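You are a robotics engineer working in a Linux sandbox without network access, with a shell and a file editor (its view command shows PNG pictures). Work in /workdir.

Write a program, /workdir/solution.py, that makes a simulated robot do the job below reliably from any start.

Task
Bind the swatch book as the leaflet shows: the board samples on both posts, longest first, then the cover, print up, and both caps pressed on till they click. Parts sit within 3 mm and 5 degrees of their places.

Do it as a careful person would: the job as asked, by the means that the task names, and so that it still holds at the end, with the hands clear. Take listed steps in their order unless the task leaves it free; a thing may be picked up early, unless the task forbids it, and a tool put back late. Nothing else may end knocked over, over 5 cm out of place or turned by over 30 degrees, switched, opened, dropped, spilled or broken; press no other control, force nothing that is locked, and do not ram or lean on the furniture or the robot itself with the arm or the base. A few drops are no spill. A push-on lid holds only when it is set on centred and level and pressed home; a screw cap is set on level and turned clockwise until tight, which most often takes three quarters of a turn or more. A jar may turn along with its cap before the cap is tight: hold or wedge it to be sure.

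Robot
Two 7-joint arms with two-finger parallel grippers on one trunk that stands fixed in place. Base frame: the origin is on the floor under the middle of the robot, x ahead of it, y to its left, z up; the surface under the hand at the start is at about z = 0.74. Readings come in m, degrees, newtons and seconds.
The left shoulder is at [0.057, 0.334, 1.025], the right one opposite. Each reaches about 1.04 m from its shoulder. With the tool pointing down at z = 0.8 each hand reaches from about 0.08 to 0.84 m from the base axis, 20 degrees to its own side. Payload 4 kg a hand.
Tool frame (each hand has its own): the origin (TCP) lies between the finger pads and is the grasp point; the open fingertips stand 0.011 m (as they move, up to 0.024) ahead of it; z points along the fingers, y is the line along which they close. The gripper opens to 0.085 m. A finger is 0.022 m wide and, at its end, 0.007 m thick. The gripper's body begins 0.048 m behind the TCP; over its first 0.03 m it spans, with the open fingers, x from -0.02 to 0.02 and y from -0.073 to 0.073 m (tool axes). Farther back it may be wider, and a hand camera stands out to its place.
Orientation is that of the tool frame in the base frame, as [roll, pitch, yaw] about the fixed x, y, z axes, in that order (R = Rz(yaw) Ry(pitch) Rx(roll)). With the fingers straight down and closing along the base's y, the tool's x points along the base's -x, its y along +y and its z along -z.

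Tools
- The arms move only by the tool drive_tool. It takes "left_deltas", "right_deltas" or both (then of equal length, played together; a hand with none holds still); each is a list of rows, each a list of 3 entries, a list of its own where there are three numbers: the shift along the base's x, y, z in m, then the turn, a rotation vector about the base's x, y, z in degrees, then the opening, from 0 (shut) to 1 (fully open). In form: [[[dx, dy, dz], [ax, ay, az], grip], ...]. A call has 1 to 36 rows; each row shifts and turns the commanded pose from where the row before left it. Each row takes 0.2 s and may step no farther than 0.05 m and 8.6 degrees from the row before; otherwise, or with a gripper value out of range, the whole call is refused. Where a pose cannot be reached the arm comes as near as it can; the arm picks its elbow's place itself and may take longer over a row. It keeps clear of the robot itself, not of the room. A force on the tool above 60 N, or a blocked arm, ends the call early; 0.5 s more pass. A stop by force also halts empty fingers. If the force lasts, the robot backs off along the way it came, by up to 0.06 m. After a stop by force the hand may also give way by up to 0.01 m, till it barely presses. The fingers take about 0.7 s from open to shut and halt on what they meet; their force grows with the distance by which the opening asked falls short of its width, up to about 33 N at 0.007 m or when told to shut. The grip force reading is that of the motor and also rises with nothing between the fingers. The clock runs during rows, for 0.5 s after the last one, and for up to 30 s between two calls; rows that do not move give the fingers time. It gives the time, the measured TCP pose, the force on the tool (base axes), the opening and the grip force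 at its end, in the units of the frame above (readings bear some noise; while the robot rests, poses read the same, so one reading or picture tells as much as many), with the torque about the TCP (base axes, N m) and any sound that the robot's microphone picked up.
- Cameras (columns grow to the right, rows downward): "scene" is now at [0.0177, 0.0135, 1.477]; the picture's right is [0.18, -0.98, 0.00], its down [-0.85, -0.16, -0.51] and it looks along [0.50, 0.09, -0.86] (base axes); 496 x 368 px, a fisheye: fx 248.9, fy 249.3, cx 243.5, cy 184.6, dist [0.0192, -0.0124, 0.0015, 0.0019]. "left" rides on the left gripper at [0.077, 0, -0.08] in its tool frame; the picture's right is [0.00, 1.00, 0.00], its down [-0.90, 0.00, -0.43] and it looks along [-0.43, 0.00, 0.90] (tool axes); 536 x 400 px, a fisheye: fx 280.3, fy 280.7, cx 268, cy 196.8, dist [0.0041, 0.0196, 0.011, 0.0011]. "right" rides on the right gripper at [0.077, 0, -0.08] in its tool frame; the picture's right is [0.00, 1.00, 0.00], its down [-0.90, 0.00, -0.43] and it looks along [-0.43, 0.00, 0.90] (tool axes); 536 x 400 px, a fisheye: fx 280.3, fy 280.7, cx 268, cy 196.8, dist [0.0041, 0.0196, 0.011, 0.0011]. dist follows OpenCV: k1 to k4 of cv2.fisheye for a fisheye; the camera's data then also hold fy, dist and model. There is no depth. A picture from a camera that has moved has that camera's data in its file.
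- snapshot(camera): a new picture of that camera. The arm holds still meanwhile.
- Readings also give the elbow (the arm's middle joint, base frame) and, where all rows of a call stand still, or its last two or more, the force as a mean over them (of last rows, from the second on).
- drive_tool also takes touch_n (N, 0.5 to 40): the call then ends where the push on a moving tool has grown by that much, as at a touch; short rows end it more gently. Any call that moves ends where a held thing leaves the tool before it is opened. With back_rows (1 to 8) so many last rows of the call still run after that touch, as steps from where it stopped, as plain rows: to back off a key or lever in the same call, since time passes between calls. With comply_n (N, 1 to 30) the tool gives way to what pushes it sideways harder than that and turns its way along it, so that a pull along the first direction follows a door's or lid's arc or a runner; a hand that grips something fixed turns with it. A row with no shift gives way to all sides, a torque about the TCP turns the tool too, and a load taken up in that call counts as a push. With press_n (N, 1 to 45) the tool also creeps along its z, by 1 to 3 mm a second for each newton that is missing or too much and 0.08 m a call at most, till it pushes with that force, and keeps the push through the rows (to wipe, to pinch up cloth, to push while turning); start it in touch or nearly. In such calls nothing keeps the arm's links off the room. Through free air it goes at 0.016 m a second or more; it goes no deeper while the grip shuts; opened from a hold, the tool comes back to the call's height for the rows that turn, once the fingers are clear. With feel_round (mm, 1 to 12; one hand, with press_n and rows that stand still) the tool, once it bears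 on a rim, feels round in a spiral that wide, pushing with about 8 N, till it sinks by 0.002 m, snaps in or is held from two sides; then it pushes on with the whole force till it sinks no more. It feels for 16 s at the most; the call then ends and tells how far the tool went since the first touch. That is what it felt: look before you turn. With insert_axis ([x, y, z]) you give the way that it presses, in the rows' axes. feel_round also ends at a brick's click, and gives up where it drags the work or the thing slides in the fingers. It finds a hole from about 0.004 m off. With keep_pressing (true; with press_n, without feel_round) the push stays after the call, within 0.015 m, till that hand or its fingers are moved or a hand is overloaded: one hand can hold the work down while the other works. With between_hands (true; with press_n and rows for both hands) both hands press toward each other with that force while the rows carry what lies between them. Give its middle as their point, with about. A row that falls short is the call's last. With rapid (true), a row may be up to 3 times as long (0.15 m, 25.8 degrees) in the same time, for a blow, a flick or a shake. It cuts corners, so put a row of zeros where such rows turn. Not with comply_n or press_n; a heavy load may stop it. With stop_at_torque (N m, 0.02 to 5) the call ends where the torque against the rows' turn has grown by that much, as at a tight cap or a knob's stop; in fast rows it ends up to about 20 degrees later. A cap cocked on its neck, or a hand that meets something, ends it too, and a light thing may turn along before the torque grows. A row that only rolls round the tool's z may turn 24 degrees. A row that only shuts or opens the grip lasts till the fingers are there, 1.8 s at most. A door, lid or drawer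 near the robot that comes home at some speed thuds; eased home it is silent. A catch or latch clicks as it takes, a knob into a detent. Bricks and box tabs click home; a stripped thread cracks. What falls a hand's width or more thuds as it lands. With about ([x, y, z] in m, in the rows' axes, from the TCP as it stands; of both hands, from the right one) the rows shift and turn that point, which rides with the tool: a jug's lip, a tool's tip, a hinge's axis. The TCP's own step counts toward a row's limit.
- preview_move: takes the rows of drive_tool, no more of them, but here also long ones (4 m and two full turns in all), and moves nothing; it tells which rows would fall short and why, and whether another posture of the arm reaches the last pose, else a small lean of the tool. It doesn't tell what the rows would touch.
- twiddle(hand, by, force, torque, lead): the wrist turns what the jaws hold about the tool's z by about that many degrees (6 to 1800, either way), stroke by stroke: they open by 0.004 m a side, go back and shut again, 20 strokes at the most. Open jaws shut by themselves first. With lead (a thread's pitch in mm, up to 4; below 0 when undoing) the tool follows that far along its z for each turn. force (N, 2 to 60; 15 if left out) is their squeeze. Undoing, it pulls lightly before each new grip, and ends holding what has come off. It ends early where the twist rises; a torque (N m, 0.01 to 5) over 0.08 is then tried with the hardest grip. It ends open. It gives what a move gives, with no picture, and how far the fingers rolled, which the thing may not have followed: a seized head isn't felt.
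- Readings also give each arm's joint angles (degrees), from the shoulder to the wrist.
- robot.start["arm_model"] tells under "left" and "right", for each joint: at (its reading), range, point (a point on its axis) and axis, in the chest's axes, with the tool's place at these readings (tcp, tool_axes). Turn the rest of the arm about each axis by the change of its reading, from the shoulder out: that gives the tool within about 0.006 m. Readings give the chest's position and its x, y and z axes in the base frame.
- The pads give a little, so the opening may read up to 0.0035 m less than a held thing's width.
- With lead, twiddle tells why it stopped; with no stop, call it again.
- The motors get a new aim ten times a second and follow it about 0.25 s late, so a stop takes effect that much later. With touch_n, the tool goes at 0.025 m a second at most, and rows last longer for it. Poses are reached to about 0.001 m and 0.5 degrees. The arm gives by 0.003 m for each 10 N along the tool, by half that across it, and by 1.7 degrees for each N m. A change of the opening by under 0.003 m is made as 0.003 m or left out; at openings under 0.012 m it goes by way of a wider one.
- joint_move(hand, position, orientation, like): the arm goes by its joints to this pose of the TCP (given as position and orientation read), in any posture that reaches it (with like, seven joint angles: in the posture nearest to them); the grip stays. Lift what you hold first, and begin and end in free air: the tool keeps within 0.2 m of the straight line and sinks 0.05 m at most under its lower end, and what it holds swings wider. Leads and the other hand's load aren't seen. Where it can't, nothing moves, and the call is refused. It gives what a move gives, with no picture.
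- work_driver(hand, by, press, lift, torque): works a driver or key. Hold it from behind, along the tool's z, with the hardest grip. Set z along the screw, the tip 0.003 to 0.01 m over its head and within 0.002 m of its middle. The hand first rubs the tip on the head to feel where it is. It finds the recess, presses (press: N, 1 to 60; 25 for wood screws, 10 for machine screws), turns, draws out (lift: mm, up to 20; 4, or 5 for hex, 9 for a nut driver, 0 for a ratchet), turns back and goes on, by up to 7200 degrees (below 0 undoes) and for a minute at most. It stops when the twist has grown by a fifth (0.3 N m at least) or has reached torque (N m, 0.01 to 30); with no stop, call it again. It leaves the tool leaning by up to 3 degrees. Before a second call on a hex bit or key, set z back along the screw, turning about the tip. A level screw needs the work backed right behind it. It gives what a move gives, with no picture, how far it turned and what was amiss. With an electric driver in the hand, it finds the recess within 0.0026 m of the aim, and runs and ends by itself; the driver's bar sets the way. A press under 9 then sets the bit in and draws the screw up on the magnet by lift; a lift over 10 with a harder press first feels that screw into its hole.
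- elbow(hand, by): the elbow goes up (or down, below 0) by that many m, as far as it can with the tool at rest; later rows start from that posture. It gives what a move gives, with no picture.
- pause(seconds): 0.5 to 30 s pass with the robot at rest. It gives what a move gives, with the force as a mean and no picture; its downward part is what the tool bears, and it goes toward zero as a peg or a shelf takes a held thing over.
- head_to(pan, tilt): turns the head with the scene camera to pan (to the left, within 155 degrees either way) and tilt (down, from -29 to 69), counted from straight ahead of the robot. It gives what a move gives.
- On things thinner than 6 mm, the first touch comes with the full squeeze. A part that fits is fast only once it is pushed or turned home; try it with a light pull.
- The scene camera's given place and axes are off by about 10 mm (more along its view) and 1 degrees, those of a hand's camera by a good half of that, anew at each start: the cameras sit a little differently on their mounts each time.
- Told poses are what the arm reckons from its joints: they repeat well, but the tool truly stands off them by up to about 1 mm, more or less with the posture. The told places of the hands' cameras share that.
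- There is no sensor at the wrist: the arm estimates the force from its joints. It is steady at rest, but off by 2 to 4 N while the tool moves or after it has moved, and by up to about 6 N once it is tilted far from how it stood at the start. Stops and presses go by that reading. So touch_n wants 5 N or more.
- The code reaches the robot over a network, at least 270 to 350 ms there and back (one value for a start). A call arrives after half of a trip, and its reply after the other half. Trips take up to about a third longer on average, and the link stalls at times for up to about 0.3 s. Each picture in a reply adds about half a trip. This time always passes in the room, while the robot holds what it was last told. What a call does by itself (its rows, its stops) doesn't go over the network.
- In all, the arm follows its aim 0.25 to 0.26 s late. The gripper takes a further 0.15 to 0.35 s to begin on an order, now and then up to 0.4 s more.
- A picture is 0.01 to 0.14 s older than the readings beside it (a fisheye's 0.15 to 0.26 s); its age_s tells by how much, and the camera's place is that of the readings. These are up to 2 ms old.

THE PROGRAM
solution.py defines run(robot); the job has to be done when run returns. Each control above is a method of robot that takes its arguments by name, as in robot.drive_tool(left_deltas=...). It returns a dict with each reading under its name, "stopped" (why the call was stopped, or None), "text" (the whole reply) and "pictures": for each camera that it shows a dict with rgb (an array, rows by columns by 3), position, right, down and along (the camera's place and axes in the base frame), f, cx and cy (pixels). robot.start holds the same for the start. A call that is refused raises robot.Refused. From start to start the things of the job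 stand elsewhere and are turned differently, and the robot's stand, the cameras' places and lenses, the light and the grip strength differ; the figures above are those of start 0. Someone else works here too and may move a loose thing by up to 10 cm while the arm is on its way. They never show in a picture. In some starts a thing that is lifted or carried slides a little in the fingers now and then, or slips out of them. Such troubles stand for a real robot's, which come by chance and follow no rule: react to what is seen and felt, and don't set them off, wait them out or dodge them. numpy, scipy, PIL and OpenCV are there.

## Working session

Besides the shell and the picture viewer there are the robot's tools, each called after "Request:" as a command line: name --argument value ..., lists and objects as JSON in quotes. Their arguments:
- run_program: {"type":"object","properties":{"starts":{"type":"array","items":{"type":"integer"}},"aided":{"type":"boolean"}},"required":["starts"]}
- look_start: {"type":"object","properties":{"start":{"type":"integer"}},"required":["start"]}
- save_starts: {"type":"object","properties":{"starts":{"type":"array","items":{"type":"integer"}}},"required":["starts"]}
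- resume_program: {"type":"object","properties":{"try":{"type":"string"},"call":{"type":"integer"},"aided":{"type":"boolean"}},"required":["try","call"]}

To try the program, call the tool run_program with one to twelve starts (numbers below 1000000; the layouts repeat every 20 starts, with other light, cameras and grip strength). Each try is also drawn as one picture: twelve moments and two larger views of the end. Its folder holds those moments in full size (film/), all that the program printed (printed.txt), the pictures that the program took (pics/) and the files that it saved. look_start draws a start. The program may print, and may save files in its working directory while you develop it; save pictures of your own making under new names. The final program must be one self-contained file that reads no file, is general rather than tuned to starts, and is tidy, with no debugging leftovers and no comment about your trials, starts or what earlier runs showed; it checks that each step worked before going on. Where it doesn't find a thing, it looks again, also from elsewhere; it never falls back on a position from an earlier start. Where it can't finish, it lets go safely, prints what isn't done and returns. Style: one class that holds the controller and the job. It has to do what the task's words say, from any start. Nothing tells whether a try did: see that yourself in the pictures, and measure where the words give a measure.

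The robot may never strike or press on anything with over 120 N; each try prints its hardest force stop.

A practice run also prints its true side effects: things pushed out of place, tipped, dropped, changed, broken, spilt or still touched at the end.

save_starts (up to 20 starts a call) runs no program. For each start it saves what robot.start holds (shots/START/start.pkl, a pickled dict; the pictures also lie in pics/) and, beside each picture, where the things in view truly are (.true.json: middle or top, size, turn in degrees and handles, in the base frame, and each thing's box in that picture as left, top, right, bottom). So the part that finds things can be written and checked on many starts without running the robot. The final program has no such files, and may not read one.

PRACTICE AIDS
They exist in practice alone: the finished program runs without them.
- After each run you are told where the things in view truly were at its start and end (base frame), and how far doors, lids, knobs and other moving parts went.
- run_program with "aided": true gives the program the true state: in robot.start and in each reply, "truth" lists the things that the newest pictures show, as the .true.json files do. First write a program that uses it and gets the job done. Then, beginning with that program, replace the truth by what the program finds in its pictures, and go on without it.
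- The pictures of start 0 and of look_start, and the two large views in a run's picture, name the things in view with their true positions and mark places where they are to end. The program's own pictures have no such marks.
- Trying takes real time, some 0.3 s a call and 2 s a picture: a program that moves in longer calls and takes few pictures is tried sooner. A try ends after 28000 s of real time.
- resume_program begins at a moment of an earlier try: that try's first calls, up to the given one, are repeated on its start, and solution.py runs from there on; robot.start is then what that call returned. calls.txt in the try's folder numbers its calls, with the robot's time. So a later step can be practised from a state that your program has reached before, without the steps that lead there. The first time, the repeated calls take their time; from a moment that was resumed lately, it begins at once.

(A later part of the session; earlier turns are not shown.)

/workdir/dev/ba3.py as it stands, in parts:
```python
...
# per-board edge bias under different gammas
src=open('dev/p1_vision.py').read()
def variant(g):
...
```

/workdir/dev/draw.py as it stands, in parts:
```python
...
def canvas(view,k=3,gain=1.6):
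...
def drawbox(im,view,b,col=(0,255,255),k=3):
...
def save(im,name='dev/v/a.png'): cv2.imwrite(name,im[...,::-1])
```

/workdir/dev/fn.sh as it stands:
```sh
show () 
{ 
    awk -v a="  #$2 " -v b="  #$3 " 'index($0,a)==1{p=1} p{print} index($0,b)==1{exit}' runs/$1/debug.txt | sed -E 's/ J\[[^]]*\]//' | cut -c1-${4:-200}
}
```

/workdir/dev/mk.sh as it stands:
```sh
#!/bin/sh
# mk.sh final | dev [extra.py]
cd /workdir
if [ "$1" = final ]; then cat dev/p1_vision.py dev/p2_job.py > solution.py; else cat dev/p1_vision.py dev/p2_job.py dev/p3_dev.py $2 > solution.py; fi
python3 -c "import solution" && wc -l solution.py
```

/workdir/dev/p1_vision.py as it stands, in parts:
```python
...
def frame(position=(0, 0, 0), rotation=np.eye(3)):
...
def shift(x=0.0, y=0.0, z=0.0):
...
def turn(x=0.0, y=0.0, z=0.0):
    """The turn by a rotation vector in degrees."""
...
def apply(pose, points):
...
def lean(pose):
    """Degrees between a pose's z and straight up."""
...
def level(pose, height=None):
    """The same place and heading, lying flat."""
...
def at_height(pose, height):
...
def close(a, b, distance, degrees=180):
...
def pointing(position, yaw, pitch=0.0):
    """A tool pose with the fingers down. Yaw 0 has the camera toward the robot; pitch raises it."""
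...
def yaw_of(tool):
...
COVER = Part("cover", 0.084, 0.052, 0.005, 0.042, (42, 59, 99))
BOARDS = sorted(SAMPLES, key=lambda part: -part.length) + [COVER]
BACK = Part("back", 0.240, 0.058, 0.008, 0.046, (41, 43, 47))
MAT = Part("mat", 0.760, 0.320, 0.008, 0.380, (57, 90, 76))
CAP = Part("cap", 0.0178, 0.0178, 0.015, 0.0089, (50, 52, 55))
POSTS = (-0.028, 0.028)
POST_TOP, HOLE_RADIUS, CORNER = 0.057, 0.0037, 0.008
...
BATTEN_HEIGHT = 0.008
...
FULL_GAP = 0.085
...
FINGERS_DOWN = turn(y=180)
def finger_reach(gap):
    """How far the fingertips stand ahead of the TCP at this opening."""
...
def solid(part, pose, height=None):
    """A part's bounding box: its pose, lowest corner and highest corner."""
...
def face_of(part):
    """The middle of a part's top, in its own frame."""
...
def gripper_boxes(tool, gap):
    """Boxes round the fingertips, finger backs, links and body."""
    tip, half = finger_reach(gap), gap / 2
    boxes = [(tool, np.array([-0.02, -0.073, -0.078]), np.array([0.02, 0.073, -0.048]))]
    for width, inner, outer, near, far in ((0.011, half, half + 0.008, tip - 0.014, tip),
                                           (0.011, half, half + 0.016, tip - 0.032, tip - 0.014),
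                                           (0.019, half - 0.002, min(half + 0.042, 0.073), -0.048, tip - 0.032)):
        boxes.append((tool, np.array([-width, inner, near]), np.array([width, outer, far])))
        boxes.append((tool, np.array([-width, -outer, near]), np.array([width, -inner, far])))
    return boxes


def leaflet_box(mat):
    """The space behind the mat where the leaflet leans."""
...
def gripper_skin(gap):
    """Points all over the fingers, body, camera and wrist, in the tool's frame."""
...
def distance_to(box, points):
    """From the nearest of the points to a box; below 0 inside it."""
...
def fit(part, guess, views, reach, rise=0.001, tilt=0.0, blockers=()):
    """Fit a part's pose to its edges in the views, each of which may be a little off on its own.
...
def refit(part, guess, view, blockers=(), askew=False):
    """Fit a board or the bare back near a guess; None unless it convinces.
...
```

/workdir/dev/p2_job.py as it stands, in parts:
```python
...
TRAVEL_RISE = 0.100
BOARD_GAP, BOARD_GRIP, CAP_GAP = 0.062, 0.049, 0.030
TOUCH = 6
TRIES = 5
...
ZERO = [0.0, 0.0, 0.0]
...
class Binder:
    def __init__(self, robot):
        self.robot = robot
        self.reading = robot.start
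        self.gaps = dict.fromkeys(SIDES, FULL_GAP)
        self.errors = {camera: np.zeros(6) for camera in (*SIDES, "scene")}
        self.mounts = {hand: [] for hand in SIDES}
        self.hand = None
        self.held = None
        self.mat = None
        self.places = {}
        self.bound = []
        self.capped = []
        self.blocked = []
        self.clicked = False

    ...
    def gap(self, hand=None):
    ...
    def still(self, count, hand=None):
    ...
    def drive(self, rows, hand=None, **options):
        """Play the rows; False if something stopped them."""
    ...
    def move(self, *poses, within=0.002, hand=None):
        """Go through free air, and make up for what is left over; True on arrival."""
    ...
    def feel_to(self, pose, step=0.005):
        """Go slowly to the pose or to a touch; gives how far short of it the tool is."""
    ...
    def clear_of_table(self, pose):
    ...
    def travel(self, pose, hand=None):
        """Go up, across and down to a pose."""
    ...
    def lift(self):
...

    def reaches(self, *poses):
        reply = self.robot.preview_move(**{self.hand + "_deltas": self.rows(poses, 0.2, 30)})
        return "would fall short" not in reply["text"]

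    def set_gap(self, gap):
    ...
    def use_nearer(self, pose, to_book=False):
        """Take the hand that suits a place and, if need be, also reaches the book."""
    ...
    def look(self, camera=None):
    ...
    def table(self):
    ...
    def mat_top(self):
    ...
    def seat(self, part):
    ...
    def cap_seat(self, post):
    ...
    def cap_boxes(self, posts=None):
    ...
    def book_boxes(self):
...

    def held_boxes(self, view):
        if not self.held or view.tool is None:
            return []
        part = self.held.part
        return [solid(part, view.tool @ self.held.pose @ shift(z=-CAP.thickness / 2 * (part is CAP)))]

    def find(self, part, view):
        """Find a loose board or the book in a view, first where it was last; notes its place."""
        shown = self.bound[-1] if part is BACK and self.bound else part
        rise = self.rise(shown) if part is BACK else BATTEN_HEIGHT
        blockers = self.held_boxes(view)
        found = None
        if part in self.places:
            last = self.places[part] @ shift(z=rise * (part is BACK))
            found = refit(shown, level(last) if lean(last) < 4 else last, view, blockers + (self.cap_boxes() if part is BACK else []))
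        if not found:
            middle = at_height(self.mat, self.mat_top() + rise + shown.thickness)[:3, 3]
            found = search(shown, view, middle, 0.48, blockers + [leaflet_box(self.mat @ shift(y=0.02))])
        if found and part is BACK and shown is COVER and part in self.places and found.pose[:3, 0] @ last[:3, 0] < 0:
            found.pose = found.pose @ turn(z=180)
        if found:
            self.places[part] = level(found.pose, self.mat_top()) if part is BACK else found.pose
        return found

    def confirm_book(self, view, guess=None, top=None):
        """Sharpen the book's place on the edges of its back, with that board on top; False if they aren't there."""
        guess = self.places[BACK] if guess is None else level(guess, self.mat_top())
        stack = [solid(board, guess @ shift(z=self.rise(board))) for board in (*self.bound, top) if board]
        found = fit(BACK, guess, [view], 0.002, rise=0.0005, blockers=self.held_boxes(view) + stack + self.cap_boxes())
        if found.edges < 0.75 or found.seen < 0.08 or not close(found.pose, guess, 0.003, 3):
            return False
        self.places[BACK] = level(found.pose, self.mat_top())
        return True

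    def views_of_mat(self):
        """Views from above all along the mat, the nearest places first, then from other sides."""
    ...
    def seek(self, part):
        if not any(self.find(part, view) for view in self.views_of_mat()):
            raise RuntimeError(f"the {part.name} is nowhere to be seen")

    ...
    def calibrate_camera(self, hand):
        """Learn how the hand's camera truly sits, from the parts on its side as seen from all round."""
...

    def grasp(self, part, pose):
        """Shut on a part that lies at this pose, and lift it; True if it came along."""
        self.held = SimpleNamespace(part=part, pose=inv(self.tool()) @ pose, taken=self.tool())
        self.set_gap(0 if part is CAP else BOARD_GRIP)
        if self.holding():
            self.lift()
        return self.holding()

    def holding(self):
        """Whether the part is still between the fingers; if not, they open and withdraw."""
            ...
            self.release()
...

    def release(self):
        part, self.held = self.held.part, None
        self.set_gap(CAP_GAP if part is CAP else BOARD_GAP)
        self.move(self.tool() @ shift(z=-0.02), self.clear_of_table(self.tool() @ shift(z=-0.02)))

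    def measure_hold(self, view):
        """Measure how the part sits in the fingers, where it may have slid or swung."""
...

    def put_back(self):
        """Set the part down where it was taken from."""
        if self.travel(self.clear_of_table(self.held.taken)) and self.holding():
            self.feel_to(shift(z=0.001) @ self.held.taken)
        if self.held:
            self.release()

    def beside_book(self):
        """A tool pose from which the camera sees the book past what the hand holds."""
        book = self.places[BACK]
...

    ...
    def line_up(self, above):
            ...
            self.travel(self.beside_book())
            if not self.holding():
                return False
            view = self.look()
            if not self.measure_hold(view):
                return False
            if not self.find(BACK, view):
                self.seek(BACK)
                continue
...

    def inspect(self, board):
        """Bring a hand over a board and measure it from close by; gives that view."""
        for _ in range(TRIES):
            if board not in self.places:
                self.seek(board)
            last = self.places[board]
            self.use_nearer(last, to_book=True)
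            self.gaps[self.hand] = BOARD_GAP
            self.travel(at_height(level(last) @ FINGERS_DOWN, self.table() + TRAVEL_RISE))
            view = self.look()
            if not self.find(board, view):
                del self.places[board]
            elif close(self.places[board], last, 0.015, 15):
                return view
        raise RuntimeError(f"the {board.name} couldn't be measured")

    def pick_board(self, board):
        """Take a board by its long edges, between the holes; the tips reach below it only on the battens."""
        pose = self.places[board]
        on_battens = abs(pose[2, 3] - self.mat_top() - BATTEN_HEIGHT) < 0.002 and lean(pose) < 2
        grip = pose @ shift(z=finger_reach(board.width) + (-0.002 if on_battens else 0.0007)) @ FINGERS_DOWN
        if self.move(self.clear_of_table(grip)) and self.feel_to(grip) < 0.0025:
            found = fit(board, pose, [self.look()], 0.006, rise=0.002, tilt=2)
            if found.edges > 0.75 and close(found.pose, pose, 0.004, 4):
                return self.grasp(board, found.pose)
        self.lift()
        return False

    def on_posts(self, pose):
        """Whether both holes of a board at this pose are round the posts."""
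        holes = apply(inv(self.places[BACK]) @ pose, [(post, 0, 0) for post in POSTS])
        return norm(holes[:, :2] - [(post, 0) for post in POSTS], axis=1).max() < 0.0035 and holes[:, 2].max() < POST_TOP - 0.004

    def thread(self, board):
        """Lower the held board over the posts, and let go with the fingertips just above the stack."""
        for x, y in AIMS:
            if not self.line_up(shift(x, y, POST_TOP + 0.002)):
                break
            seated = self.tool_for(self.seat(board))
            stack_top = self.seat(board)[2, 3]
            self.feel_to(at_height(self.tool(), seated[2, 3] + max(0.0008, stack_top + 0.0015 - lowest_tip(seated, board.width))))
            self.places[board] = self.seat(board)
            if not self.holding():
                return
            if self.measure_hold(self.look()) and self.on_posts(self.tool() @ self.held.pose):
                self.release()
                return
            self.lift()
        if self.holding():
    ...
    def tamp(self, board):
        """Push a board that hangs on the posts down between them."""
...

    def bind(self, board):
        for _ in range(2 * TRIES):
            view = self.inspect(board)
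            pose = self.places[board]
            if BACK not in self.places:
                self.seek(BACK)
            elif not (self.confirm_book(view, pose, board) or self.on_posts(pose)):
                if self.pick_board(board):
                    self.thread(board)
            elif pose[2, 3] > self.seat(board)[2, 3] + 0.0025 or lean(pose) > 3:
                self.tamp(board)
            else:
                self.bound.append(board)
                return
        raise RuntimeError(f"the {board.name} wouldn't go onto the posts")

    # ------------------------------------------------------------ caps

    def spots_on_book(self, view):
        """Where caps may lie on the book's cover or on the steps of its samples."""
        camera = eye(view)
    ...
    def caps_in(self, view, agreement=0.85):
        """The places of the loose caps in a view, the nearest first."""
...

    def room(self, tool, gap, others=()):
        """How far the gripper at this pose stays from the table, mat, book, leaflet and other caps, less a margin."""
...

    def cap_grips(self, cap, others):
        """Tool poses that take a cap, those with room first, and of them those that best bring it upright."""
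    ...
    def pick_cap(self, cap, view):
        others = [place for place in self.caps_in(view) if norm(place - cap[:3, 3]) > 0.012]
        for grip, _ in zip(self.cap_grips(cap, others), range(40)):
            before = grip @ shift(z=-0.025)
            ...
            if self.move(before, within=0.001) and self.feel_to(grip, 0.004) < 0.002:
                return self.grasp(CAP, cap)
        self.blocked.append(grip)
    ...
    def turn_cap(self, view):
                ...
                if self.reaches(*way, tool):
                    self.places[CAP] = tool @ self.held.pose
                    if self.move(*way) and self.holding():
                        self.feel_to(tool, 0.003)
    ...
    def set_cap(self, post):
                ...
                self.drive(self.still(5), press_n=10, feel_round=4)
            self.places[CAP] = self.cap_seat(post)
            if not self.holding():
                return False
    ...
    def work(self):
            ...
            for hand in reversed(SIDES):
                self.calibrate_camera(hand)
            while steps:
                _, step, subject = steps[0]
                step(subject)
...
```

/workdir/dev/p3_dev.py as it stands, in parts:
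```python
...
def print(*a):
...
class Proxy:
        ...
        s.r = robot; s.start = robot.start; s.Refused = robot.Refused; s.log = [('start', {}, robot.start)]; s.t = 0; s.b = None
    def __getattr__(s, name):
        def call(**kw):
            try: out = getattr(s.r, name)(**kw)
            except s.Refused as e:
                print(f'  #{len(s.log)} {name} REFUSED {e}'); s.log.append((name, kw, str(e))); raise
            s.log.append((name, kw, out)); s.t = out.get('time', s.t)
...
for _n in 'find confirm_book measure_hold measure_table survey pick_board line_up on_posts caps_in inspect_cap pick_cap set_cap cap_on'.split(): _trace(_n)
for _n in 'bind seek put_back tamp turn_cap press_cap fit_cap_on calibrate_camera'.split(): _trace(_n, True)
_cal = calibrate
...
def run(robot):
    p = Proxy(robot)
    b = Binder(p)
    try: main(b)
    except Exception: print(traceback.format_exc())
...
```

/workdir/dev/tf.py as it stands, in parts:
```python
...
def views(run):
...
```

View /workdir/dev/v/a.png

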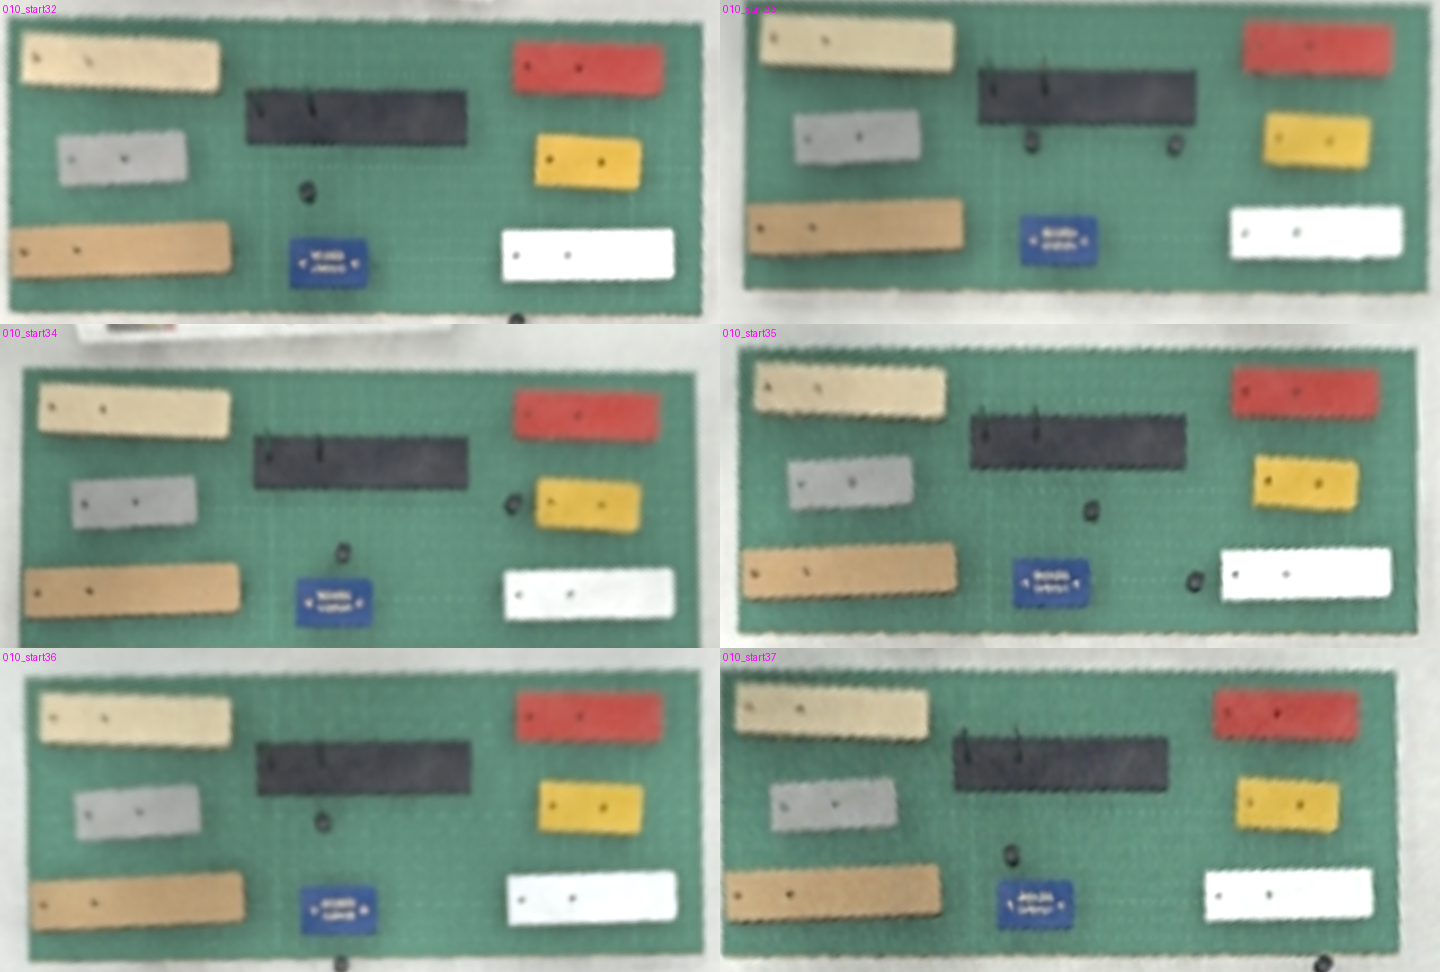

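```bash
cd /workdir; python3 - <<'E'
s=open('dev/p2_job.py').read()
def rep(a,b):
    global s
    assert s.count(a)==1,(s.count(a),a)
    s=s.replace(a,b)
def repblock(start,end,new):
    global s
    i=s.index(start); j=s.index(end,i)
    s=s[:i]+new+s[j:]
rep("BOARD_GAP, BOARD_GRIP, CAP_GAP = 0.062, 0.049, 0.030","BOARD_GAP, CAP_GAP = 0.062, 0.030\nSQUEEZE = 0.003")
rep('''        self.places = {}
''','''        self.places = {}
        self.homes = {}
''')
rep('''    def held_boxes(self, view):''','''    def room(self, tool, gap, boxes=()):
        """How far the gripper at this pose stays from the table, mat, book, leaflet and these boxes, less a margin."""
        skin = apply(tool, gripper_skin(gap))
        posts = [(self.places[BACK] @ shift(post), np.array([-0.004, -0.004, 0]), np.array([0.004, 0.004, POST_TOP]))
                 for post in POSTS]
        gaps = [distance_to(box, skin) - 0.002 for box in (solid(MAT, self.mat), *self.book_boxes(), *posts, *boxes)]
        return min(*gaps, skin[:, 2].min() - self.table() - 0.0015, distance_to(leaflet_box(self.mat), skin) - 0.005)

    def held_boxes(self, view):''')
repblock('    def room(self, tool, gap, others=()):','    def cap_grips(','')
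rep('''        others = [place for place in self.caps_in(view) if norm(place - cap[:3, 3]) > 0.012]
''','''        others = [(frame(place), np.full(3, -0.01), np.full(3, 0.01)) for place in self.caps_in(view)
                  if norm(place - cap[:3, 3]) > 0.012]
''')
repblock('    def find(self, part, view):','    def confirm_book(','''    def find(self, part, view, fallen=False):
        """Find a loose board or the book in a view, first where it was last; notes its place.

        A board that may have fallen is also looked for at any slope.
        """
        shown = self.bound[-1] if part is BACK and self.bound else part
        rise = self.rise(shown) if part is BACK else BATTEN_HEIGHT
        blockers = self.held_boxes(view)
        found = None
        if part in self.places:
            last = self.places[part] @ shift(z=rise * (part is BACK))
            askew = fallen and lean(last) > 4
            found = refit(shown, last if askew else level(last), view, blockers + self.cap_boxes(), askew)
        middle = at_height(self.mat, self.mat_top() + rise + shown.thickness)[:3, 3]
        for method in (search, search_askew)[:1 + fallen]:
            found = found or method(shown, view, middle, 0.48, blockers + [leaflet_box(self.mat @ shift(y=0.02))])
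        if not found:
            return None
        if part is BACK:
            if shown is COVER and part in self.places and found.pose[:3, 0] @ last[:3, 0] < 0:
                found.pose = found.pose @ turn(z=180)
            self.places[part] = level(found.pose, self.mat_top())
        else:
            self.places[part] = found.pose
        return found

''')
rep("if not any(self.find(part, view) for view in self.views_of_mat()):","if not any(self.find(part, view, part is not BACK) for view in self.views_of_mat()):")
repblock('    def grasp(self, part, pose):','    def holding(','''    def grasp(self, part, pose, gap, rest):
        """Shut on a part that lies at this pose, and lift it; True if it came along.

        rest is the tool pose at which the part can be set down again.
        """
        self.held = SimpleNamespace(part=part, pose=inv(self.tool()) @ pose, rest=rest)
        self.set_gap(gap)
        if self.holding():
            self.lift()
        return self.holding()

''')
rep('''        part, self.held = self.held.part, None
        self.set_gap(''','''        part = self.held.part
        self.places[part], self.held = self.tool() @ self.held.pose, None
        self.set_gap(''')
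repblock('    def put_back(self):','    def beside_book(','''    def put_back(self):
        if self.travel(self.clear_of_table(self.held.rest)) and self.holding():
            self.feel_to(shift(z=0.001) @ self.held.rest)
        if self.held:
            self.release()

''')
repblock('    def inspect(self, board):','    def on_posts(','''    def inspect(self, board):
        """Bring a hand over a board and measure it from close by; gives that view."""
        for _ in range(TRIES):
            if board not in self.places:
                self.seek(board)
            last = self.places[board]
            self.use_nearer(last, to_book=True)
            self.gaps[self.hand] = BOARD_GAP
            top = apply(last, corners(solid(board, last)))[:, 2].max()
            self.travel(self.clear_of_table(level(last, top + 0.05) @ FINGERS_DOWN))
            view = self.look()
            if not self.find(board, view, fallen=True):
                del self.places[board]
            elif close(self.places[board], last, 0.015, 15):
                self.homes.setdefault(board, self.places[board])
                return view
        raise RuntimeError(f"the {board.name} couldn't be measured")

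    def board_grips(self, board):
        """Grips on a board's long edges that leave the fingers room, the best first.

        Each gives the tool pose, its place along the board, and the board's width as it stands
        between the fingers. The best one is square and between the holes.
        """
        pose = self.places[board]
        others = [solid(other, self.places[other]) for other in BOARDS[BOARDS.index(board) + 1:] if other in self.places]
        on_battens = abs(pose[2, 3] - self.mat_top() - BATTEN_HEIGHT) < 0.002 and lean(pose) < 2
        roll = np.arcsin(pose[2, 1])
        options = []
        for slant in np.linspace(0, min(abs(roll), np.radians(36)), 1 + min(int(abs(roll) / 0.07), 4)):
            width = board.width * np.cos(slant) + board.thickness * np.sin(slant)
            depth = (board.width * np.sin(slant) + board.thickness * np.cos(slant)) / 2 + (0.002 if on_battens else -0.0007)
            for x in np.arange(-2, (board.length - board.lead) // 0.0125) * 0.0125:
                tool = (pose @ shift(x, 0, board.thickness / 2) @ turn(x=-np.degrees(slant) * np.sign(roll))
                        @ shift(z=finger_reach(width) - depth) @ FINGERS_DOWN)
                cost = abs(x) + 0.1 * slant + 0.1 * sum(close(tool, grip, 0.02, 8) for grip in self.blocked)
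                options.append((cost, tool, x, width))
        for cost, tool, x, width in sorted(options, key=lambda option: option[0]):
            if cost < 0.25 and lean(tool @ FINGERS_DOWN) < 45 and self.room(shift(z=0.002) @ tool, width + 0.01, others) > 0:
                yield tool, x, width

    def pick_board(self, board):
        """Take a board by its long edges; True if it is held squarely between the holes.

        A board that can only be taken otherwise is laid back on its battens.
        """
        pose = self.places[board]
        for (grip, x, width), _ in zip(self.board_grips(board), range(20)):
            before = grip @ shift(z=-0.035)
            if self.reaches(before, grip):
                break
        else:
            self.drag(board)
            return False
        self.gaps[self.hand] = width + 0.01
        self.move(at_height(before, self.tool()[2, 3]))
        if max(self.feel_to(before, 0.01), self.feel_to(grip)) > 0.0025:
            self.blocked.append(grip)
            self.withdraw()
            return False
        found = fit(board, pose, [self.look()], 0.006, rise=0.002, tilt=2)
        if found.edges < 0.75 or not close(found.pose, pose, 0.004, 4):
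            self.withdraw()
            return False
        home = level(self.homes[board], self.mat_top() + BATTEN_HEIGHT)
        if self.grasp(board, found.pose, width - SQUEEZE, home @ shift(x, 0, finger_reach(width) - 0.002) @ FINGERS_DOWN):
            if lean(pose) > 2:
                above = shift(z=0.05) @ self.tool()
                self.move(above, pointing(above[:3, 3], yaw_of(above)))
            if self.holding() and (x or width != board.width):
                self.put_back()
        return self.holding()

    def drag(self, board):
        """Draw a board that leaves the fingers no room away from the book, with the shut fingertips on its face."""
        face, book = self.places[board] @ face_of(board), self.places[BACK]
        away = np.sign(apply(inv(book), face[:3, 3])[1]) * book[:3, 1]
        spot = apply(face, (0, 0.012 * np.sign(face[:3, 1] @ away), 0))
        touching = pointing(spot + [0, 0, finger_reach(0)], 90 + (yaw_of(face @ FINGERS_DOWN) % 180))
        self.set_gap(0)
        if self.move(at_height(touching, self.tool()[2, 3])):
            self.feel_to(shift(z=-0.004) @ touching)
            self.drive(self.still(2) + self.rows([frame(0.035 * away) @ self.tool()], 0.005), press_n=TOUCH)
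        self.withdraw()

''')
rep('''        self.move(self.tool() @ shift(z=-0.02), self.clear_of_table(self.tool() @ shift(z=-0.02)))
''','''        self.withdraw()
''')
rep('''    def reaches(self, *poses):''','''    def withdraw(self):
        """Draw the fingers back along their length, then lift."""
        back = self.tool() @ shift(z=-0.02)
        self.move(back, self.clear_of_table(back))

    def reaches(self, *poses):''')
rep('''            self.places[board] = self.seat(board)
            if not self.holding():
                return
            if self.measure_hold(self.look()) and self.on_posts(self.tool() @ self.held.pose):
                self.release()
                return
''','''            if not self.holding():
                return
            if self.measure_hold(self.look()) and self.on_posts(self.tool() @ self.held.pose):
                self.release()
                self.places[board] = self.seat(board)
                return
''')
repblock('    def bind(self, board):','    # ------------------------------------------------------------ caps','''    def bind(self, board):
        self.blocked, tamps = [], 0
        for _ in range(3 * TRIES):
            if BACK not in self.places:
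                self.seek(BACK)
            view = self.inspect(board)
            pose = self.places[board]
            self.confirm_book(view, pose, board)
            if self.on_posts(pose) and pose[2, 3] < self.seat(board)[2, 3] + 0.0025 and lean(pose) < 3:
                self.bound.append(board)
                return
            if self.on_posts(pose) and tamps < 2:
                self.tamp(board)
                tamps += 1
            elif self.pick_board(board):
                self.thread(board)
                tamps = 0
        raise RuntimeError(f"the {board.name} wouldn't go onto the posts")

''')
rep("return self.grasp(CAP, cap)","return self.grasp(CAP, cap, 0, self.tool())")
rep('''                    self.places[CAP] = tool @ self.held.pose
''','')
rep('''            self.places[CAP] = self.cap_seat(post)
''','')
rep('''                self.calibrate_camera(hand)
''','''                self.calibrate_camera(hand)
            self.homes = dict(self.places)
''')
rep("top = apply(last, corners(solid(board, last)))[:, 2].max()","top = apply(last @ face_of(board), np.diag([board.length, board.width, 0]) / 2)[:, 2]")
rep('''            top = apply(last @ face_of(board), np.diag([board.length, board.width, 0]) / 2)[:, 2]
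''','''            top = (last @ face_of(board))[2, 3] + abs(last[2, :2]) @ (board.length, board.width) / 2
''')
open('dev/p2_job.py','w').write(s)

s=open('dev/p3_dev.py').read()
rep("for _n in 'bind seek","for _n in 'drag bind seek")
rep('''        def call(**kw):
''','''        def call(**kw):
            return s.hook(name, kw, plain)
        def plain(**kw):
''')
rep('''    def __getattr__(s, name):''','''    def hook(s, name, kw, plain): return plain(**kw)
    def __getattr__(s, name):''')
rep("    b = Binder(p)\n","    b = p.b = Binder(p)\n")
open('dev/p3_dev.py','w').write(s)
E
cat > dev/inj.py <<'E'
# injected drops: each part is let go once or twice somewhere on its way
_rng = np.random.default_rng(int(abs(np.sum(np.array([0.0]))) + 1))
_state = dict(held=None, at=None, count={})
DROP_PARTS = None
def _hook(s, name, kw, plain):
    b = s.b
    if name != 'drive_tool' or not b.held or BACK not in b.places or b.gap() > b.held.part.width + 0.004: return plain(**kw)
    part = b.held.part; key = (part.name, len(b.capped))
    if _state['held'] is not b.held:
        _state['held'] = b.held; _state['at'] = None
        if _state['count'].get(key, 0) < 1 and (DROP_PARTS is None or part in DROP_PARTS):
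            # distance of the tool from the posts at which it lets go
            _state['at'] = _rng.uniform(0.002, 0.07) if _rng.random() < 0.7 else _rng.uniform(0.07, 0.2)
    k = [k for k in kw if k.endswith('deltas')][0]
    if _state['at'] is None or len(kw) > 1: return plain(**kw)
    p = b.tool()[:3, 3].copy(); target = b.places[BACK][:2, 3] if part is not CAP else b.cap_seat(POSTS[::-1][len(b.capped)])[:2, 3]
    rows = []
    for row in kw[k]:
        for f in np.linspace(0.05, 1, 20):
            q = p + f * np.array(row[0])
            if norm(q[:2] - target) < _state['at'] and q[2] > b.table() + 0.075:
                rows.append([(f * np.array(row[0])).tolist(), (f * np.array(row[1])).tolist(), row[2]])
                rows += [[ZERO, ZERO, row[2]]] * 2 + [[ZERO, ZERO, (b.gap() + 0.012) / FULL_GAP]] * 3
                print(f'!! DROP {part.name} at {_state["at"]*1e3:.0f}')
                _state['at'] = None; _state['count'][key] = _state['count'].get(key, 0) + 1
                plain(**{k: rows[:36]})
                out = dict(plain(**{k: [[ZERO, ZERO, row[2]]]})); out['stopped'] = 'injected'
                return out
        rows.append(row); p += row[0]
    return plain(**kw)
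Proxy.hook = _hook
def main(b):
    global _rng
    _rng = np.random.default_rng(int(b.robot.start['pictures']['scene']['rgb'].sum()) + SEED)
    b.work()
SEED = 0
E
sed -n '/def set_cap/,/def cap_on/p' dev/p2_job.py; sh dev/mk.sh dev dev/inj.py
```

```text
    def set_cap(self, post):
        """Set the held cap onto a post and let go; True if the post went into it."""
        for _ in range(3):
            if not self.line_up(shift(post, 0, POST_TOP + CAP.thickness / 2 + 0.003)):
                break
            self.clicked = False
            home = at_height(self.tool(), self.tool_for(self.cap_seat(post))[2, 3])
            self.feel_to(home, 0.002)
            if self.holding() and self.tool()[2, 3] > home[2, 3] + 0.005:
                self.drive(self.still(5), press_n=10, feel_round=4)
            if not self.holding():
                return False
            if self.tool()[2, 3] < home[2, 3] + 0.005:
                self.release()
                return True
            self.lift()
        if self.holding():
            self.put_back()
        return False

    def cap_on(self, post):
1519 solution.py
```

Request:
run_program --starts '[41,42,43,44]' --aided true

```text
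start 41: the program ran to its end; ended at 427 s after 188 calls; force stops 0; side effects: none; picture: runs/011_start41/film.png
truly, at the start (base frame, m): honeycomb board sample middle [0.297, 0.25, 0.761], turned -88.0 degrees; double wall board sample middle [0.497, 0.25, 0.759], turned -92.0 degrees; foam board sample middle [0.297, -0.25, 0.758], turned -89.0 degrees; red flute board sample middle [0.497, -0.25, 0.758], turned -91.0 degrees; grey chip board sample middle [0.397, 0.25, 0.758], turned -87.0 degrees; gold foil board sample middle [0.397, -0.25, 0.758], turned -93.0 degrees; swatch book cover middle [0.287, 0.03, 0.758], turned -90.0 degrees; post cap middle [0.346, 0.064, 0.755], turned -128.0 degrees; post cap middle [0.554, -0.151, 0.755], turned 152.0 degrees; swatch book back middle [0.447, 0.0, 0.777], turned -90.0 degrees; swatch work board middle [0.397, 0.0, 0.748], turned -90.0 degrees; swatch book leaflet middle [0.687, 0.057, 0.873], turned -88.0 degrees
truly, at the end (base frame, m): honeycomb board sample middle [0.441, 0.002, 0.761], turned -91.0 degrees; double wall board sample middle [0.479, 0.003, 0.763], turned -91.0 degrees; foam board sample middle [0.297, -0.25, 0.758], turned -89.0 degrees; red flute board sample middle [0.497, -0.25, 0.758], turned -91.0 degrees; grey chip board sample middle [0.397, 0.25, 0.758], turned -87.0 degrees; gold foil board sample middle [0.397, -0.25, 0.758], turned -93.0 degrees; swatch book cover middle [0.287, 0.03, 0.758], turned -90.0 degrees; post cap middle [0.346, 0.064, 0.755], turned -128.0 degrees; post cap middle [0.554, -0.151, 0.755], turned 152.0 degrees; yellow t-shirt middle [0.452, 0.709, 0.77], its own corners (two of the hem, then the upper outer ends) [[0.421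, 0.696, 0.751], [0.446, 0.692, 0.741], [0.511, 0.624, 0.741], [0.428, 0.809, 0.742]], the middle of its top edge [0.497, 0.726, 0.742], 22% lying open
Stopped: the double wall sample wouldn't go onto the posts. Not done: the double wall sample on the posts, the foam sample on the posts, the red flute sample on the posts, the grey chip sample on the posts, the gold foil sample on the posts, the cover on the posts, the first cap pressed home, the second cap pressed home.

start 42: the program ran to its end; ended at 534 s after 265 calls; force stops 0; side effects: none; picture: runs/011_start42/film.png
truly, at the start (base frame, m): honeycomb board sample middle [0.397, 0.25, 0.761], turned -88.0 degrees; double wall board sample middle [0.597, 0.25, 0.759], turned -92.0 degrees; foam board sample middle [0.397, -0.25, 0.758], turned -89.0 degrees; red flute board sample middle [0.597, -0.25, 0.758], turned -91.0 degrees; grey chip board sample middle [0.497, 0.25, 0.758], turned -87.0 degrees; gold foil board sample middle [0.497, -0.25, 0.758], turned -93.0 degrees; swatch book cover middle [0.387, 0.03, 0.758], turned -90.0 degrees; post cap middle [0.451, 0.098, 0.755], turned -57.0 degrees; post cap middle [0.323, 0.104, 0.747], turned -109.0 degrees; swatch book back middle [0.547, 0.0, 0.777], turned -90.0 degrees; swatch work board middle [0.497, 0.0, 0.748], turned -90.0 degrees; swatch book leaflet middle [0.812, 0.107, 0.873], turned -89.0 degrees
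truly, at the end (base frame, m): honeycomb board sample middle [0.547, 0.0, 0.761], turned -90.0 degrees; double wall board sample middle [0.547, 0.012, 0.769], turned -90.0 degrees; foam board sample middle [0.547, 0.024, 0.775], turned -90.0 degrees; red flute board sample middle [0.662, -0.014, 0.749], turned -90.0 degrees; grey chip board sample middle [0.497, 0.25, 0.758], turned -87.0 degrees; gold foil board sample middle [0.497, -0.25, 0.758], turned -93.0 degrees; swatch book cover middle [0.385, 0.031, 0.758], turned -91.0 degrees; post cap middle [0.452, 0.098, 0.755], turned -57.0 degrees; post cap middle [0.323, 0.104, 0.747], turned -109.0 degrees; yellow t-shirt middle [0.551, 0.709, 0.77], its own corners (two of the hem, then the upper outer ends) [[0.521, 0.697, 0.751], [0.546, 0.692, 0.741], [0.611, 0.624, 0.741], [0.527, 0.81, 0.742]], the middle of its top edge [0.597, 0.727, 0.742], 22% lying open
Stopped: the red flute sample wouldn't go onto the posts. Not done: the red flute sample on the posts, the grey chip sample on the posts, the gold foil sample on the posts, the cover on the posts, the first cap pressed home, the second cap pressed home.

start 43: the program ran to its end; ended at 453 s after 202 calls; force stops 0; side effects: none; picture: runs/011_start43/film.png
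truly, at the start (base frame, m): honeycomb board sample middle [0.397, 0.25, 0.761], turned -88.0 degrees; double wall board sample middle [0.597, 0.25, 0.759], turned -92.0 degrees; foam board sample middle [0.397, -0.25, 0.758], turned -89.0 degrees; red flute board sample middle [0.597, -0.25, 0.758], turned -91.0 degrees; grey chip board sample middle [0.497, 0.25, 0.758], turned -87.0 degrees; gold foil board sample middle [0.497, -0.25, 0.758], turned -93.0 degrees; swatch book cover middle [0.387, 0.03, 0.758], turned -90.0 degrees; post cap middle [0.481, -0.046, 0.755], turned 36.0 degrees; post cap middle [0.65, 0.001, 0.755], turned 21.0 degrees; swatch book back middle [0.547, 0.0, 0.777], turned -90.0 degrees; swatch work board middle [0.497, 0.0, 0.748], turned -90.0 degrees; swatch book leaflet middle [0.815, 0.015, 0.873], turned -93.0 degrees
truly, at the end (base frame, m): honeycomb board sample middle [0.531, 0.003, 0.761], turned -90.0 degrees; double wall board sample middle [0.567, 0.014, 0.764], turned -90.0 degrees; foam board sample middle [0.397, -0.25, 0.758], turned -89.0 degrees; red flute board sample middle [0.597, -0.25, 0.758], turned -91.0 degrees; grey chip board sample middle [0.497, 0.25, 0.758], turned -87.0 degrees; gold foil board sample middle [0.497, -0.25, 0.758], turned -93.0 degrees; swatch book cover middle [0.387, 0.03, 0.758], turned -90.0 degrees; yellow t-shirt middle [0.552, 0.709, 0.77], its own corners (two of the hem, then the upper outer ends) [[0.521, 0.696, 0.751], [0.546, 0.692, 0.741], [0.611, 0.624, 0.741], [0.528, 0.809, 0.742]], the middle of its top edge [0.597, 0.726, 0.742], 22% lying open
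Stopped: the double wall sample wouldn't go onto the posts. Not done: the double wall sample on the posts, the foam sample on the posts, the red flute sample on the posts, the grey chip sample on the posts, the gold foil sample on the posts, the cover on the posts, the first cap pressed home, the second cap pressed home.

start 44: the program ran to its end; ended at 554 s after 269 calls; force stops 0; side effects: none; picture: runs/011_start44/film.png
truly, at the start (base frame, m): honeycomb board sample middle [0.397, 0.25, 0.761], turned -88.0 degrees; double wall board sample middle [0.597, 0.25, 0.759], turned -92.0 degrees; foam board sample middle [0.397, -0.25, 0.758], turned -89.0 degrees; red flute board sample middle [0.597, -0.25, 0.758], turned -91.0 degrees; grey chip board sample middle [0.497, 0.25, 0.758], turned -87.0 degrees; gold foil board sample middle [0.497, -0.25, 0.758], turned -93.0 degrees; swatch book cover middle [0.387, 0.03, 0.758], turned -90.0 degrees; post cap middle [0.442, 0.009, 0.755], turned 44.0 degrees; post cap middle [0.34, 0.212, 0.755], turned -140.0 degrees; swatch book back middle [0.547, 0.0, 0.777], turned -90.0 degrees; swatch work board middle [0.497, 0.0, 0.748], turned -90.0 degrees; swatch book leaflet middle [0.818, 0.118, 0.873], turned -92.0 degrees
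truly, at the end (base frame, m): honeycomb board sample middle [0.526, -0.006, 0.761], turned -85.0 degrees; double wall board sample middle [0.524, 0.006, 0.769], turned -86.0 degrees; foam board sample middle [0.523, 0.019, 0.775], turned -88.0 degrees; red flute board sample middle [0.566, 0.025, 0.766], turned -88.0 degrees; grey chip board sample middle [0.497, 0.25, 0.758], turned -87.0 degrees; gold foil board sample middle [0.497, -0.25, 0.758], turned -93.0 degrees; swatch book cover middle [0.382, 0.031, 0.758], turned -94.0 degrees; post cap middle [0.416, 0.009, 0.755], turned 47.0 degrees; post cap middle [0.34, 0.212, 0.755], turned -140.0 degrees; yellow t-shirt middle [0.551, 0.709, 0.77], its own corners (two of the hem, then the upper outer ends) [[0.521, 0.697, 0.751], [0.546, 0.692, 0.741], [0.611, 0.624, 0.741], [0.527, 0.81, 0.742]], the middle of its top edge [0.597, 0.727, 0.742], 22% lying open
Stopped: the red flute sample wouldn't go onto the posts. Not done: the red flute sample on the posts, the grey chip sample on the posts, the gold foil sample on the posts, the cover on the posts, the first cap pressed home, the second cap pressed home.
```

```bash
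cd /workdir; cat >> dev/fn.sh <<'E'
story () { awk '/^  #/{n=$1} /^(!!|> (bind|drag|put_back|tamp|seek|turn_cap|fit_cap)|< (pick_|line_up|set_cap|inspect_cap)|Stopped|The swatch|Trace)/{l=$0; gsub(/ sample/,"",l); sub(/\[.*=/,"=",l); sub(/= (True|False) .*/,"= &",l); print n, substr(l,1,40)}' runs/$1/debug.txt | sed -E 's/= = (True|False).*/\1/; s/\([a-z ]*\)? ?//; s/pick_board/pick/; s/[<>] //' | tr '\n' ';'; echo; }
E
. dev/fn.sh; for s in 41 42 43 44; do story 011_start$s; done; tail -n 22 runs/011_start41/debug.txt | sed -E 's/ J\[[^]]*\]//' | cut -c1-170
```

```text
#34 bind ;#43 pick True;#45 !! DROP honeycomb at 12;#49 line_up False;#61 pick True;#66 line_up True;#72 bind ;#81 pick True;#83 !! DROP double wall at 33;#87 line_up False;#91 drag ;#96 pick False;#98 drag ;#103 pick False;#105 drag ;#110 pick False;#112 drag ;#117 pick False;#119 drag ;#124 pick False;#126 drag ;#131 pick False;#133 drag ;#138 pick False;#140 drag ;#145 pick False;#147 drag ;#152 pick False;#154 drag ;#159 pick False;#161 drag ;#166 pick False;#168 drag ;#173 pick False;#175 drag ;#180 pick False;#182 drag ;#187 pick False;#187 Stopped: the double wall wouldn't go ont;
#34 bind ;#43 pick True;#43 !! DROP honeycomb at 127;#47 line_up False;#59 put_back ;#63 pick False;#74 pick True;#79 line_up True;#85 bind ;#94 pick True;#94 !! DROP double wall at 107;#98 line_up False;#110 pick True;#117 line_up True;#123 bind ;#135 pick True;#137 !! DROP foam at 7;#141 line_up True;#147 bind ;#156 pick True;#156 !! DROP red flute at 83;#160 line_up False;#164 drag ;#170 pick False;#174 drag ;#179 pick False;#181 drag ;#186 pick False;#188 drag ;#194 pick False;#196 drag ;#201 pick False;#203 drag ;#208 pick False;#210 drag ;#215 pick False;#217 drag ;#222 pick False;#224 drag ;#229 pick False;#231 drag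 ;#236 pick False;#238 drag ;#243 pick False;#245 drag ;#250 pick False;#252 drag ;#257 pick False;#259 drag ;#264 pick False;#264 Stopped: the red flute wouldn't go onto ;
#34 bind ;#43 pick True;#45 !! DROP honeycomb at 28;#49 line_up False;#60 put_back ;#64 pick False;#73 pick True;#80 line_up True;#86 bind ;#95 pick True;#97 !! DROP double wall at 16;#101 line_up False;#105 drag ;#110 pick False;#112 drag ;#117 pick False;#119 drag ;#124 pick False;#126 drag ;#131 pick False;#133 drag ;#138 pick False;#140 drag ;#145 pick False;#147 drag ;#152 pick False;#154 drag ;#159 pick False;#161 drag ;#166 pick False;#168 drag ;#173 pick False;#175 drag ;#180 pick False;#182 drag ;#187 pick False;#189 drag ;#194 pick False;#196 drag ;#201 pick False;#201 Stopped: the double wall wouldn't go ont;
#35 bind ;#44 pick True;#46 !! DROP honeycomb at 63;#50 line_up False;#62 put_back ;#66 pick False;#75 pick True;#80 line_up True;#86 bind ;#95 pick True;#97 !! DROP double wall at 3;#101 line_up False;#105 bind ;#115 pick True;#117 !! DROP foam at 69;#121 line_up False;#125 drag ;#131 pick False;#142 pick True;#147 line_up True;#153 bind ;#162 pick True;#164 !! DROP red flute at 15;#168 line_up False;#172 drag ;#177 pick False;#179 drag ;#184 pick False;#186 drag ;#191 pick False;#193 drag ;#198 pick False;#200 drag ;#205 pick False;#207 drag ;#212 pick False;#214 drag ;#219 pick False;#221 drag ;#226 pick False;#228 drag ;#233 pick False;#235 drag ;#240 pick False;#242 drag ;#247 pick False;#249 drag ;#254 pick False;#256 drag ;#261 pick False;#263 drag ;#268 pick False;#268 Stopped: the red flute wouldn't go onto ;
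  #177 t398.4 l [491.6   1.3 839.2] [-179.8    0.    -2.1] F[0.1 1.2 0.4] gap 0.0  
  #178 t401.6 l [492.3   2.2 790.1] [179.8  -0.1  -2.1] F[0.2 1.6 0.5] gap 0.0 {'touch_n': 6} ["stopped in row 12 (left hand): the force on the tool changed by as much as
  #179 t404.2 l [526.9   1.6 774.7] [179.8  -0.1  -2.1] F[ 0.5  0.6 -0.3] gap 0.0 {'press_n': 6} 
  #180 t405.8 l [526.2   1.8 840.1] [179.7  -0.2  -2.1] F[-0.3  1.9 -0.4] gap 0.0  
< drag (double wall sample) = None 
< pick_board (double wall sample) = False 
  #181 t409.2 l [480.1  62.9 840.1] [179.9   0.2  88.7] F[0.9 0.5 0.2] gap 62.1  
  #182 snapshot {'camera': 'left'} 
< find (double wall sample, view) = [479.4, 63.4, 758.0] h-91.6 l28.6 e1.00 r0.82 s1.00 m0.13 
< confirm_book (view, [479.4, 63.4, 758.0] h-91.6 l28.6, double wall sample) = False [448.2, 73.4, 747.8] h-89.5 l0.0
< on_posts ([479.4, 63.4, 758.0] h-91.6 l28.6) = False 
< on_posts ([479.4, 63.4, 758.0] h-91.6 l28.6) = False 
> drag (double wall sample)
  #183 t411.6 l [480.   62.9 840. ] [179.9   0.2  88.6] F[1.  0.5 0.1] gap 0.0  
  #184 t415.1 l [492.4   0.9 839.7] [-179.6    0.1   -1.8] F[ 1.1  2.4 -0.3] gap 0.0  
  #185 t418.4 l [490.7   0.7 790.5] [-180.     0.    -1.7] F[-0.1  1.5  0.3] gap 0.0 {'touch_n': 6} ["stopped in row 12 (left hand): the force on the tool changed by as m
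  #186 t421.2 l [525.5   0.5 773.3] [-180.     0.    -1.7] F[0.6 0.4 0.4] gap 0.0 {'press_n': 6} 
  #187 t422.8 l [526.3   0.3 840.7] [179.9   0.   -1.7] F[ 1.   0.3 -1.2] gap 0.0  
< drag (double wall sample) = None 
< pick_board (double wall sample) = False 
Stopped: the double wall sample wouldn't go onto the posts. Not done: the double wall sample on the posts, the foam sample on the posts, the red flute sample on the posts
  #188 t426.4 l [ 399.8  420.7 1018.7] [-179.8   -0.3   90. ] F[-1.2  0.4 -0.1] gap 0.0  
```

```bash
cd /workdir; . dev/fn.sh; show 011_start42 156 182 150 | grep -v "on_posts\|confirm_book"; cat > dev/tg.py <<'E'
import sys; sys.path.insert(0,'dev')
from tf import *
from draw import *
ims=[]
for i,cam,v,T,mat in views('011_start42'):
    if i in map(int,sys.argv[1].split(',')):
        im=canvas(v,2)
        for b in v.blockers: drawbox(im,v,b,k=2)
        ims.append(im)
save(np.hstack(ims))
E
python3 dev/tg.py 164,167,172
```

```text
  #156 t274.2 r [ 597.6 -211.4  840. ] [179.7   0.2  89. ] F[-1.3  2.   0.4] gap 52.1  
< pick_board (red flute sample) = True 
!! DROP red flute sample at 83
  #157 t278.4 r [610.4  22.1 839.9] [-179.7   -0.1   89.5] F[-0.8  0.6 -0.9] gap 64.1  
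  #158 t279.7 r [610.4  22.1 839.9] [-179.7   -0.1   89.5] F[-0.7  0.7 -0.9] gap 49.3  
  #159 t281.1 r [609.9  21.9 839.6] [-179.7   -0.1   89.5] F[-0.4  0.4 -0.5] gap 61.9  
  #160 t282.5 r [609.9  21.9 860. ] [-179.7   -0.1   89.5] F[-0.8  0.1  1.8] gap 61.9  
< line_up ([0.0, 0.0, 59.0] h0.0 l0.0) = False [546.6, 74.2, 747.8] h-90.3 l0.0
  #161 t283.7 r [610.2  21.3 876. ] [179.8  -0.1  89.5] F[-0.6  0.7  0. ] gap 61.9  
  #162 snapshot {'camera': 'right'} 
< find (red flute sample, view) = [610.3, 22.2, 747.6] h-90.9 l0.1 e1.00 r0.97 s1.00 m0.15 
  #163 t285.8 r [610.5  21.8 839.4] [-179.9    0.3   88.9] F[1.8 0.7 1.4] gap 61.9  
  #164 snapshot {'camera': 'right'} 
< find (red flute sample, view) = [610.5, 22.2, 747.8] h-90.9 l0.1 e1.00 r0.90 s1.00 m0.17 
> drag (red flute sample)
  #165 t288.1 r [610.5  21.9 840.1] [-179.9    0.3   89. ] F[1.7 0.6 1.5] gap 0.0  
  #166 t291.5 r [621.6 -15.9 839.9] [-179.9    0.    -0.7] F[-0.7  1.4  0.8] gap 0.0  
  #167 t295.1 r [622.3 -16.  775.3] [179.6   0.   -1.1] F[-2.1  0.4  5.9] gap 0.0 {'touch_n': 6} 
  #168 t297.8 r [657.2 -15.7 775.5] [179.8   0.1  -0.9] F[-2.9  0.   4.8] gap 0.0 {'press_n': 6} 
  #169 t299.4 r [657.3 -16.5 837.3] [179.7   0.   -1. ] F[-1.   0.9 -0.2] gap 0.0  
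  #170 t300.6 r [657.3 -15.1 839. ] [179.7   0.   -1. ] F[-1.6  0.6  0.3] gap 0.0  
< drag (red flute sample) = None 
< pick_board (red flute sample) = False 
  #171 t304.0 r [611.1  21.8 840.6] [-180.     0.    89.3] F[0.3 1.6 0.9] gap 62.4  
  #172 snapshot {'camera': 'right'} 
< find (red flute sample, view) = [640.1, 23.1, 747.8] h-90.8 l0.0 e1.00 r0.93 s0.87 m0.16 
  #173 t306.1 r [639.2  23.1 838.8] [-179.9    0.    89.2] F[-0.2  1.   0.6] gap 62.4  
  #174 snapshot {'camera': 'right'} 
< find (red flute sample, view) = [639.7, 22.9, 747.7] h-90.8 l0.4 e1.00 r1.00 s1.00 m0.14 
> drag (red flute sample)
  #175 t308.4 r [638.9  23.3 839.7] [-180.     0.    89.2] F[-0.3  1.5  0.2] gap 0.0  
  #176 t311.8 r [651.6 -15.  839.7] [-179.8    0.    -1. ] F[0.6 0.9 0.5] gap 0.0  
  #177 t315.6 r [652.  -15.3 775.5] [-179.9    0.    -1. ] F[0.  0.2 3.3] gap 0.0 {'touch_n': 6} ["stopped in row 14 (right hand): the force on the to
  #178 t318.4 r [686.3 -16.  770. ] [-179.9    0.1   -1. ] F[-0.7  0.   0.3] gap 0.0 {'press_n': 6} 
  #179 t320.0 r [686.3 -15.4 840.7] [-179.9    0.    -1. ] F[-0.1  1.3 -0.1] gap 0.0  
< drag (red flute sample) = None 
< pick_board (red flute sample) = False 
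  #180 t323.4 r [640.2  23.4 838.9] [179.8  -0.1  89.4] F[ 0.9 -0.2 -0.1] gap 61.9  
  #181 snapshot {'camera': 'right'} 
< find (red flute sample, view) = [653.1, 23.4, 747.5] h-90.2 l0.7 e1.00 r1.00 s1.00 m0.16 
> drag (red flute sample)
  #182 t326.2 r [640.   23.4 838.8] [179.8  -0.1  89.4] F[ 0.8 -0.1 -0.1] gap 0.0  
```

```bash
cd /workdir; python3 - <<'E'
s=open('dev/p1_vision.py').read()
a='''                                           (0.019, half - 0.002, min(half + 0.042, 0.073), -0.048, tip - 0.032)):'''
b='''                                           (0.015, half - 0.002, half + 0.026, tip - 0.042, tip - 0.032),
                                           (0.019, half - 0.002, min(half + 0.042, 0.073), -0.048, tip - 0.042)):'''
assert a in s
open('dev/p1_vision.py','w').write(s.replace(a,b))
E
python3 dev/tg.py 164 && python3 - <<'E'
import cv2
im=cv2.imread('/workdir/dev/v/a.png'); im=im[380:800]; cv2.imwrite('/workdir/dev/v/a.png',cv2.resize((255*(im/255.)**0.6).astype('uint8'),None,fx=1.3,fy=1.3))
E
```

```text
(no output)
```

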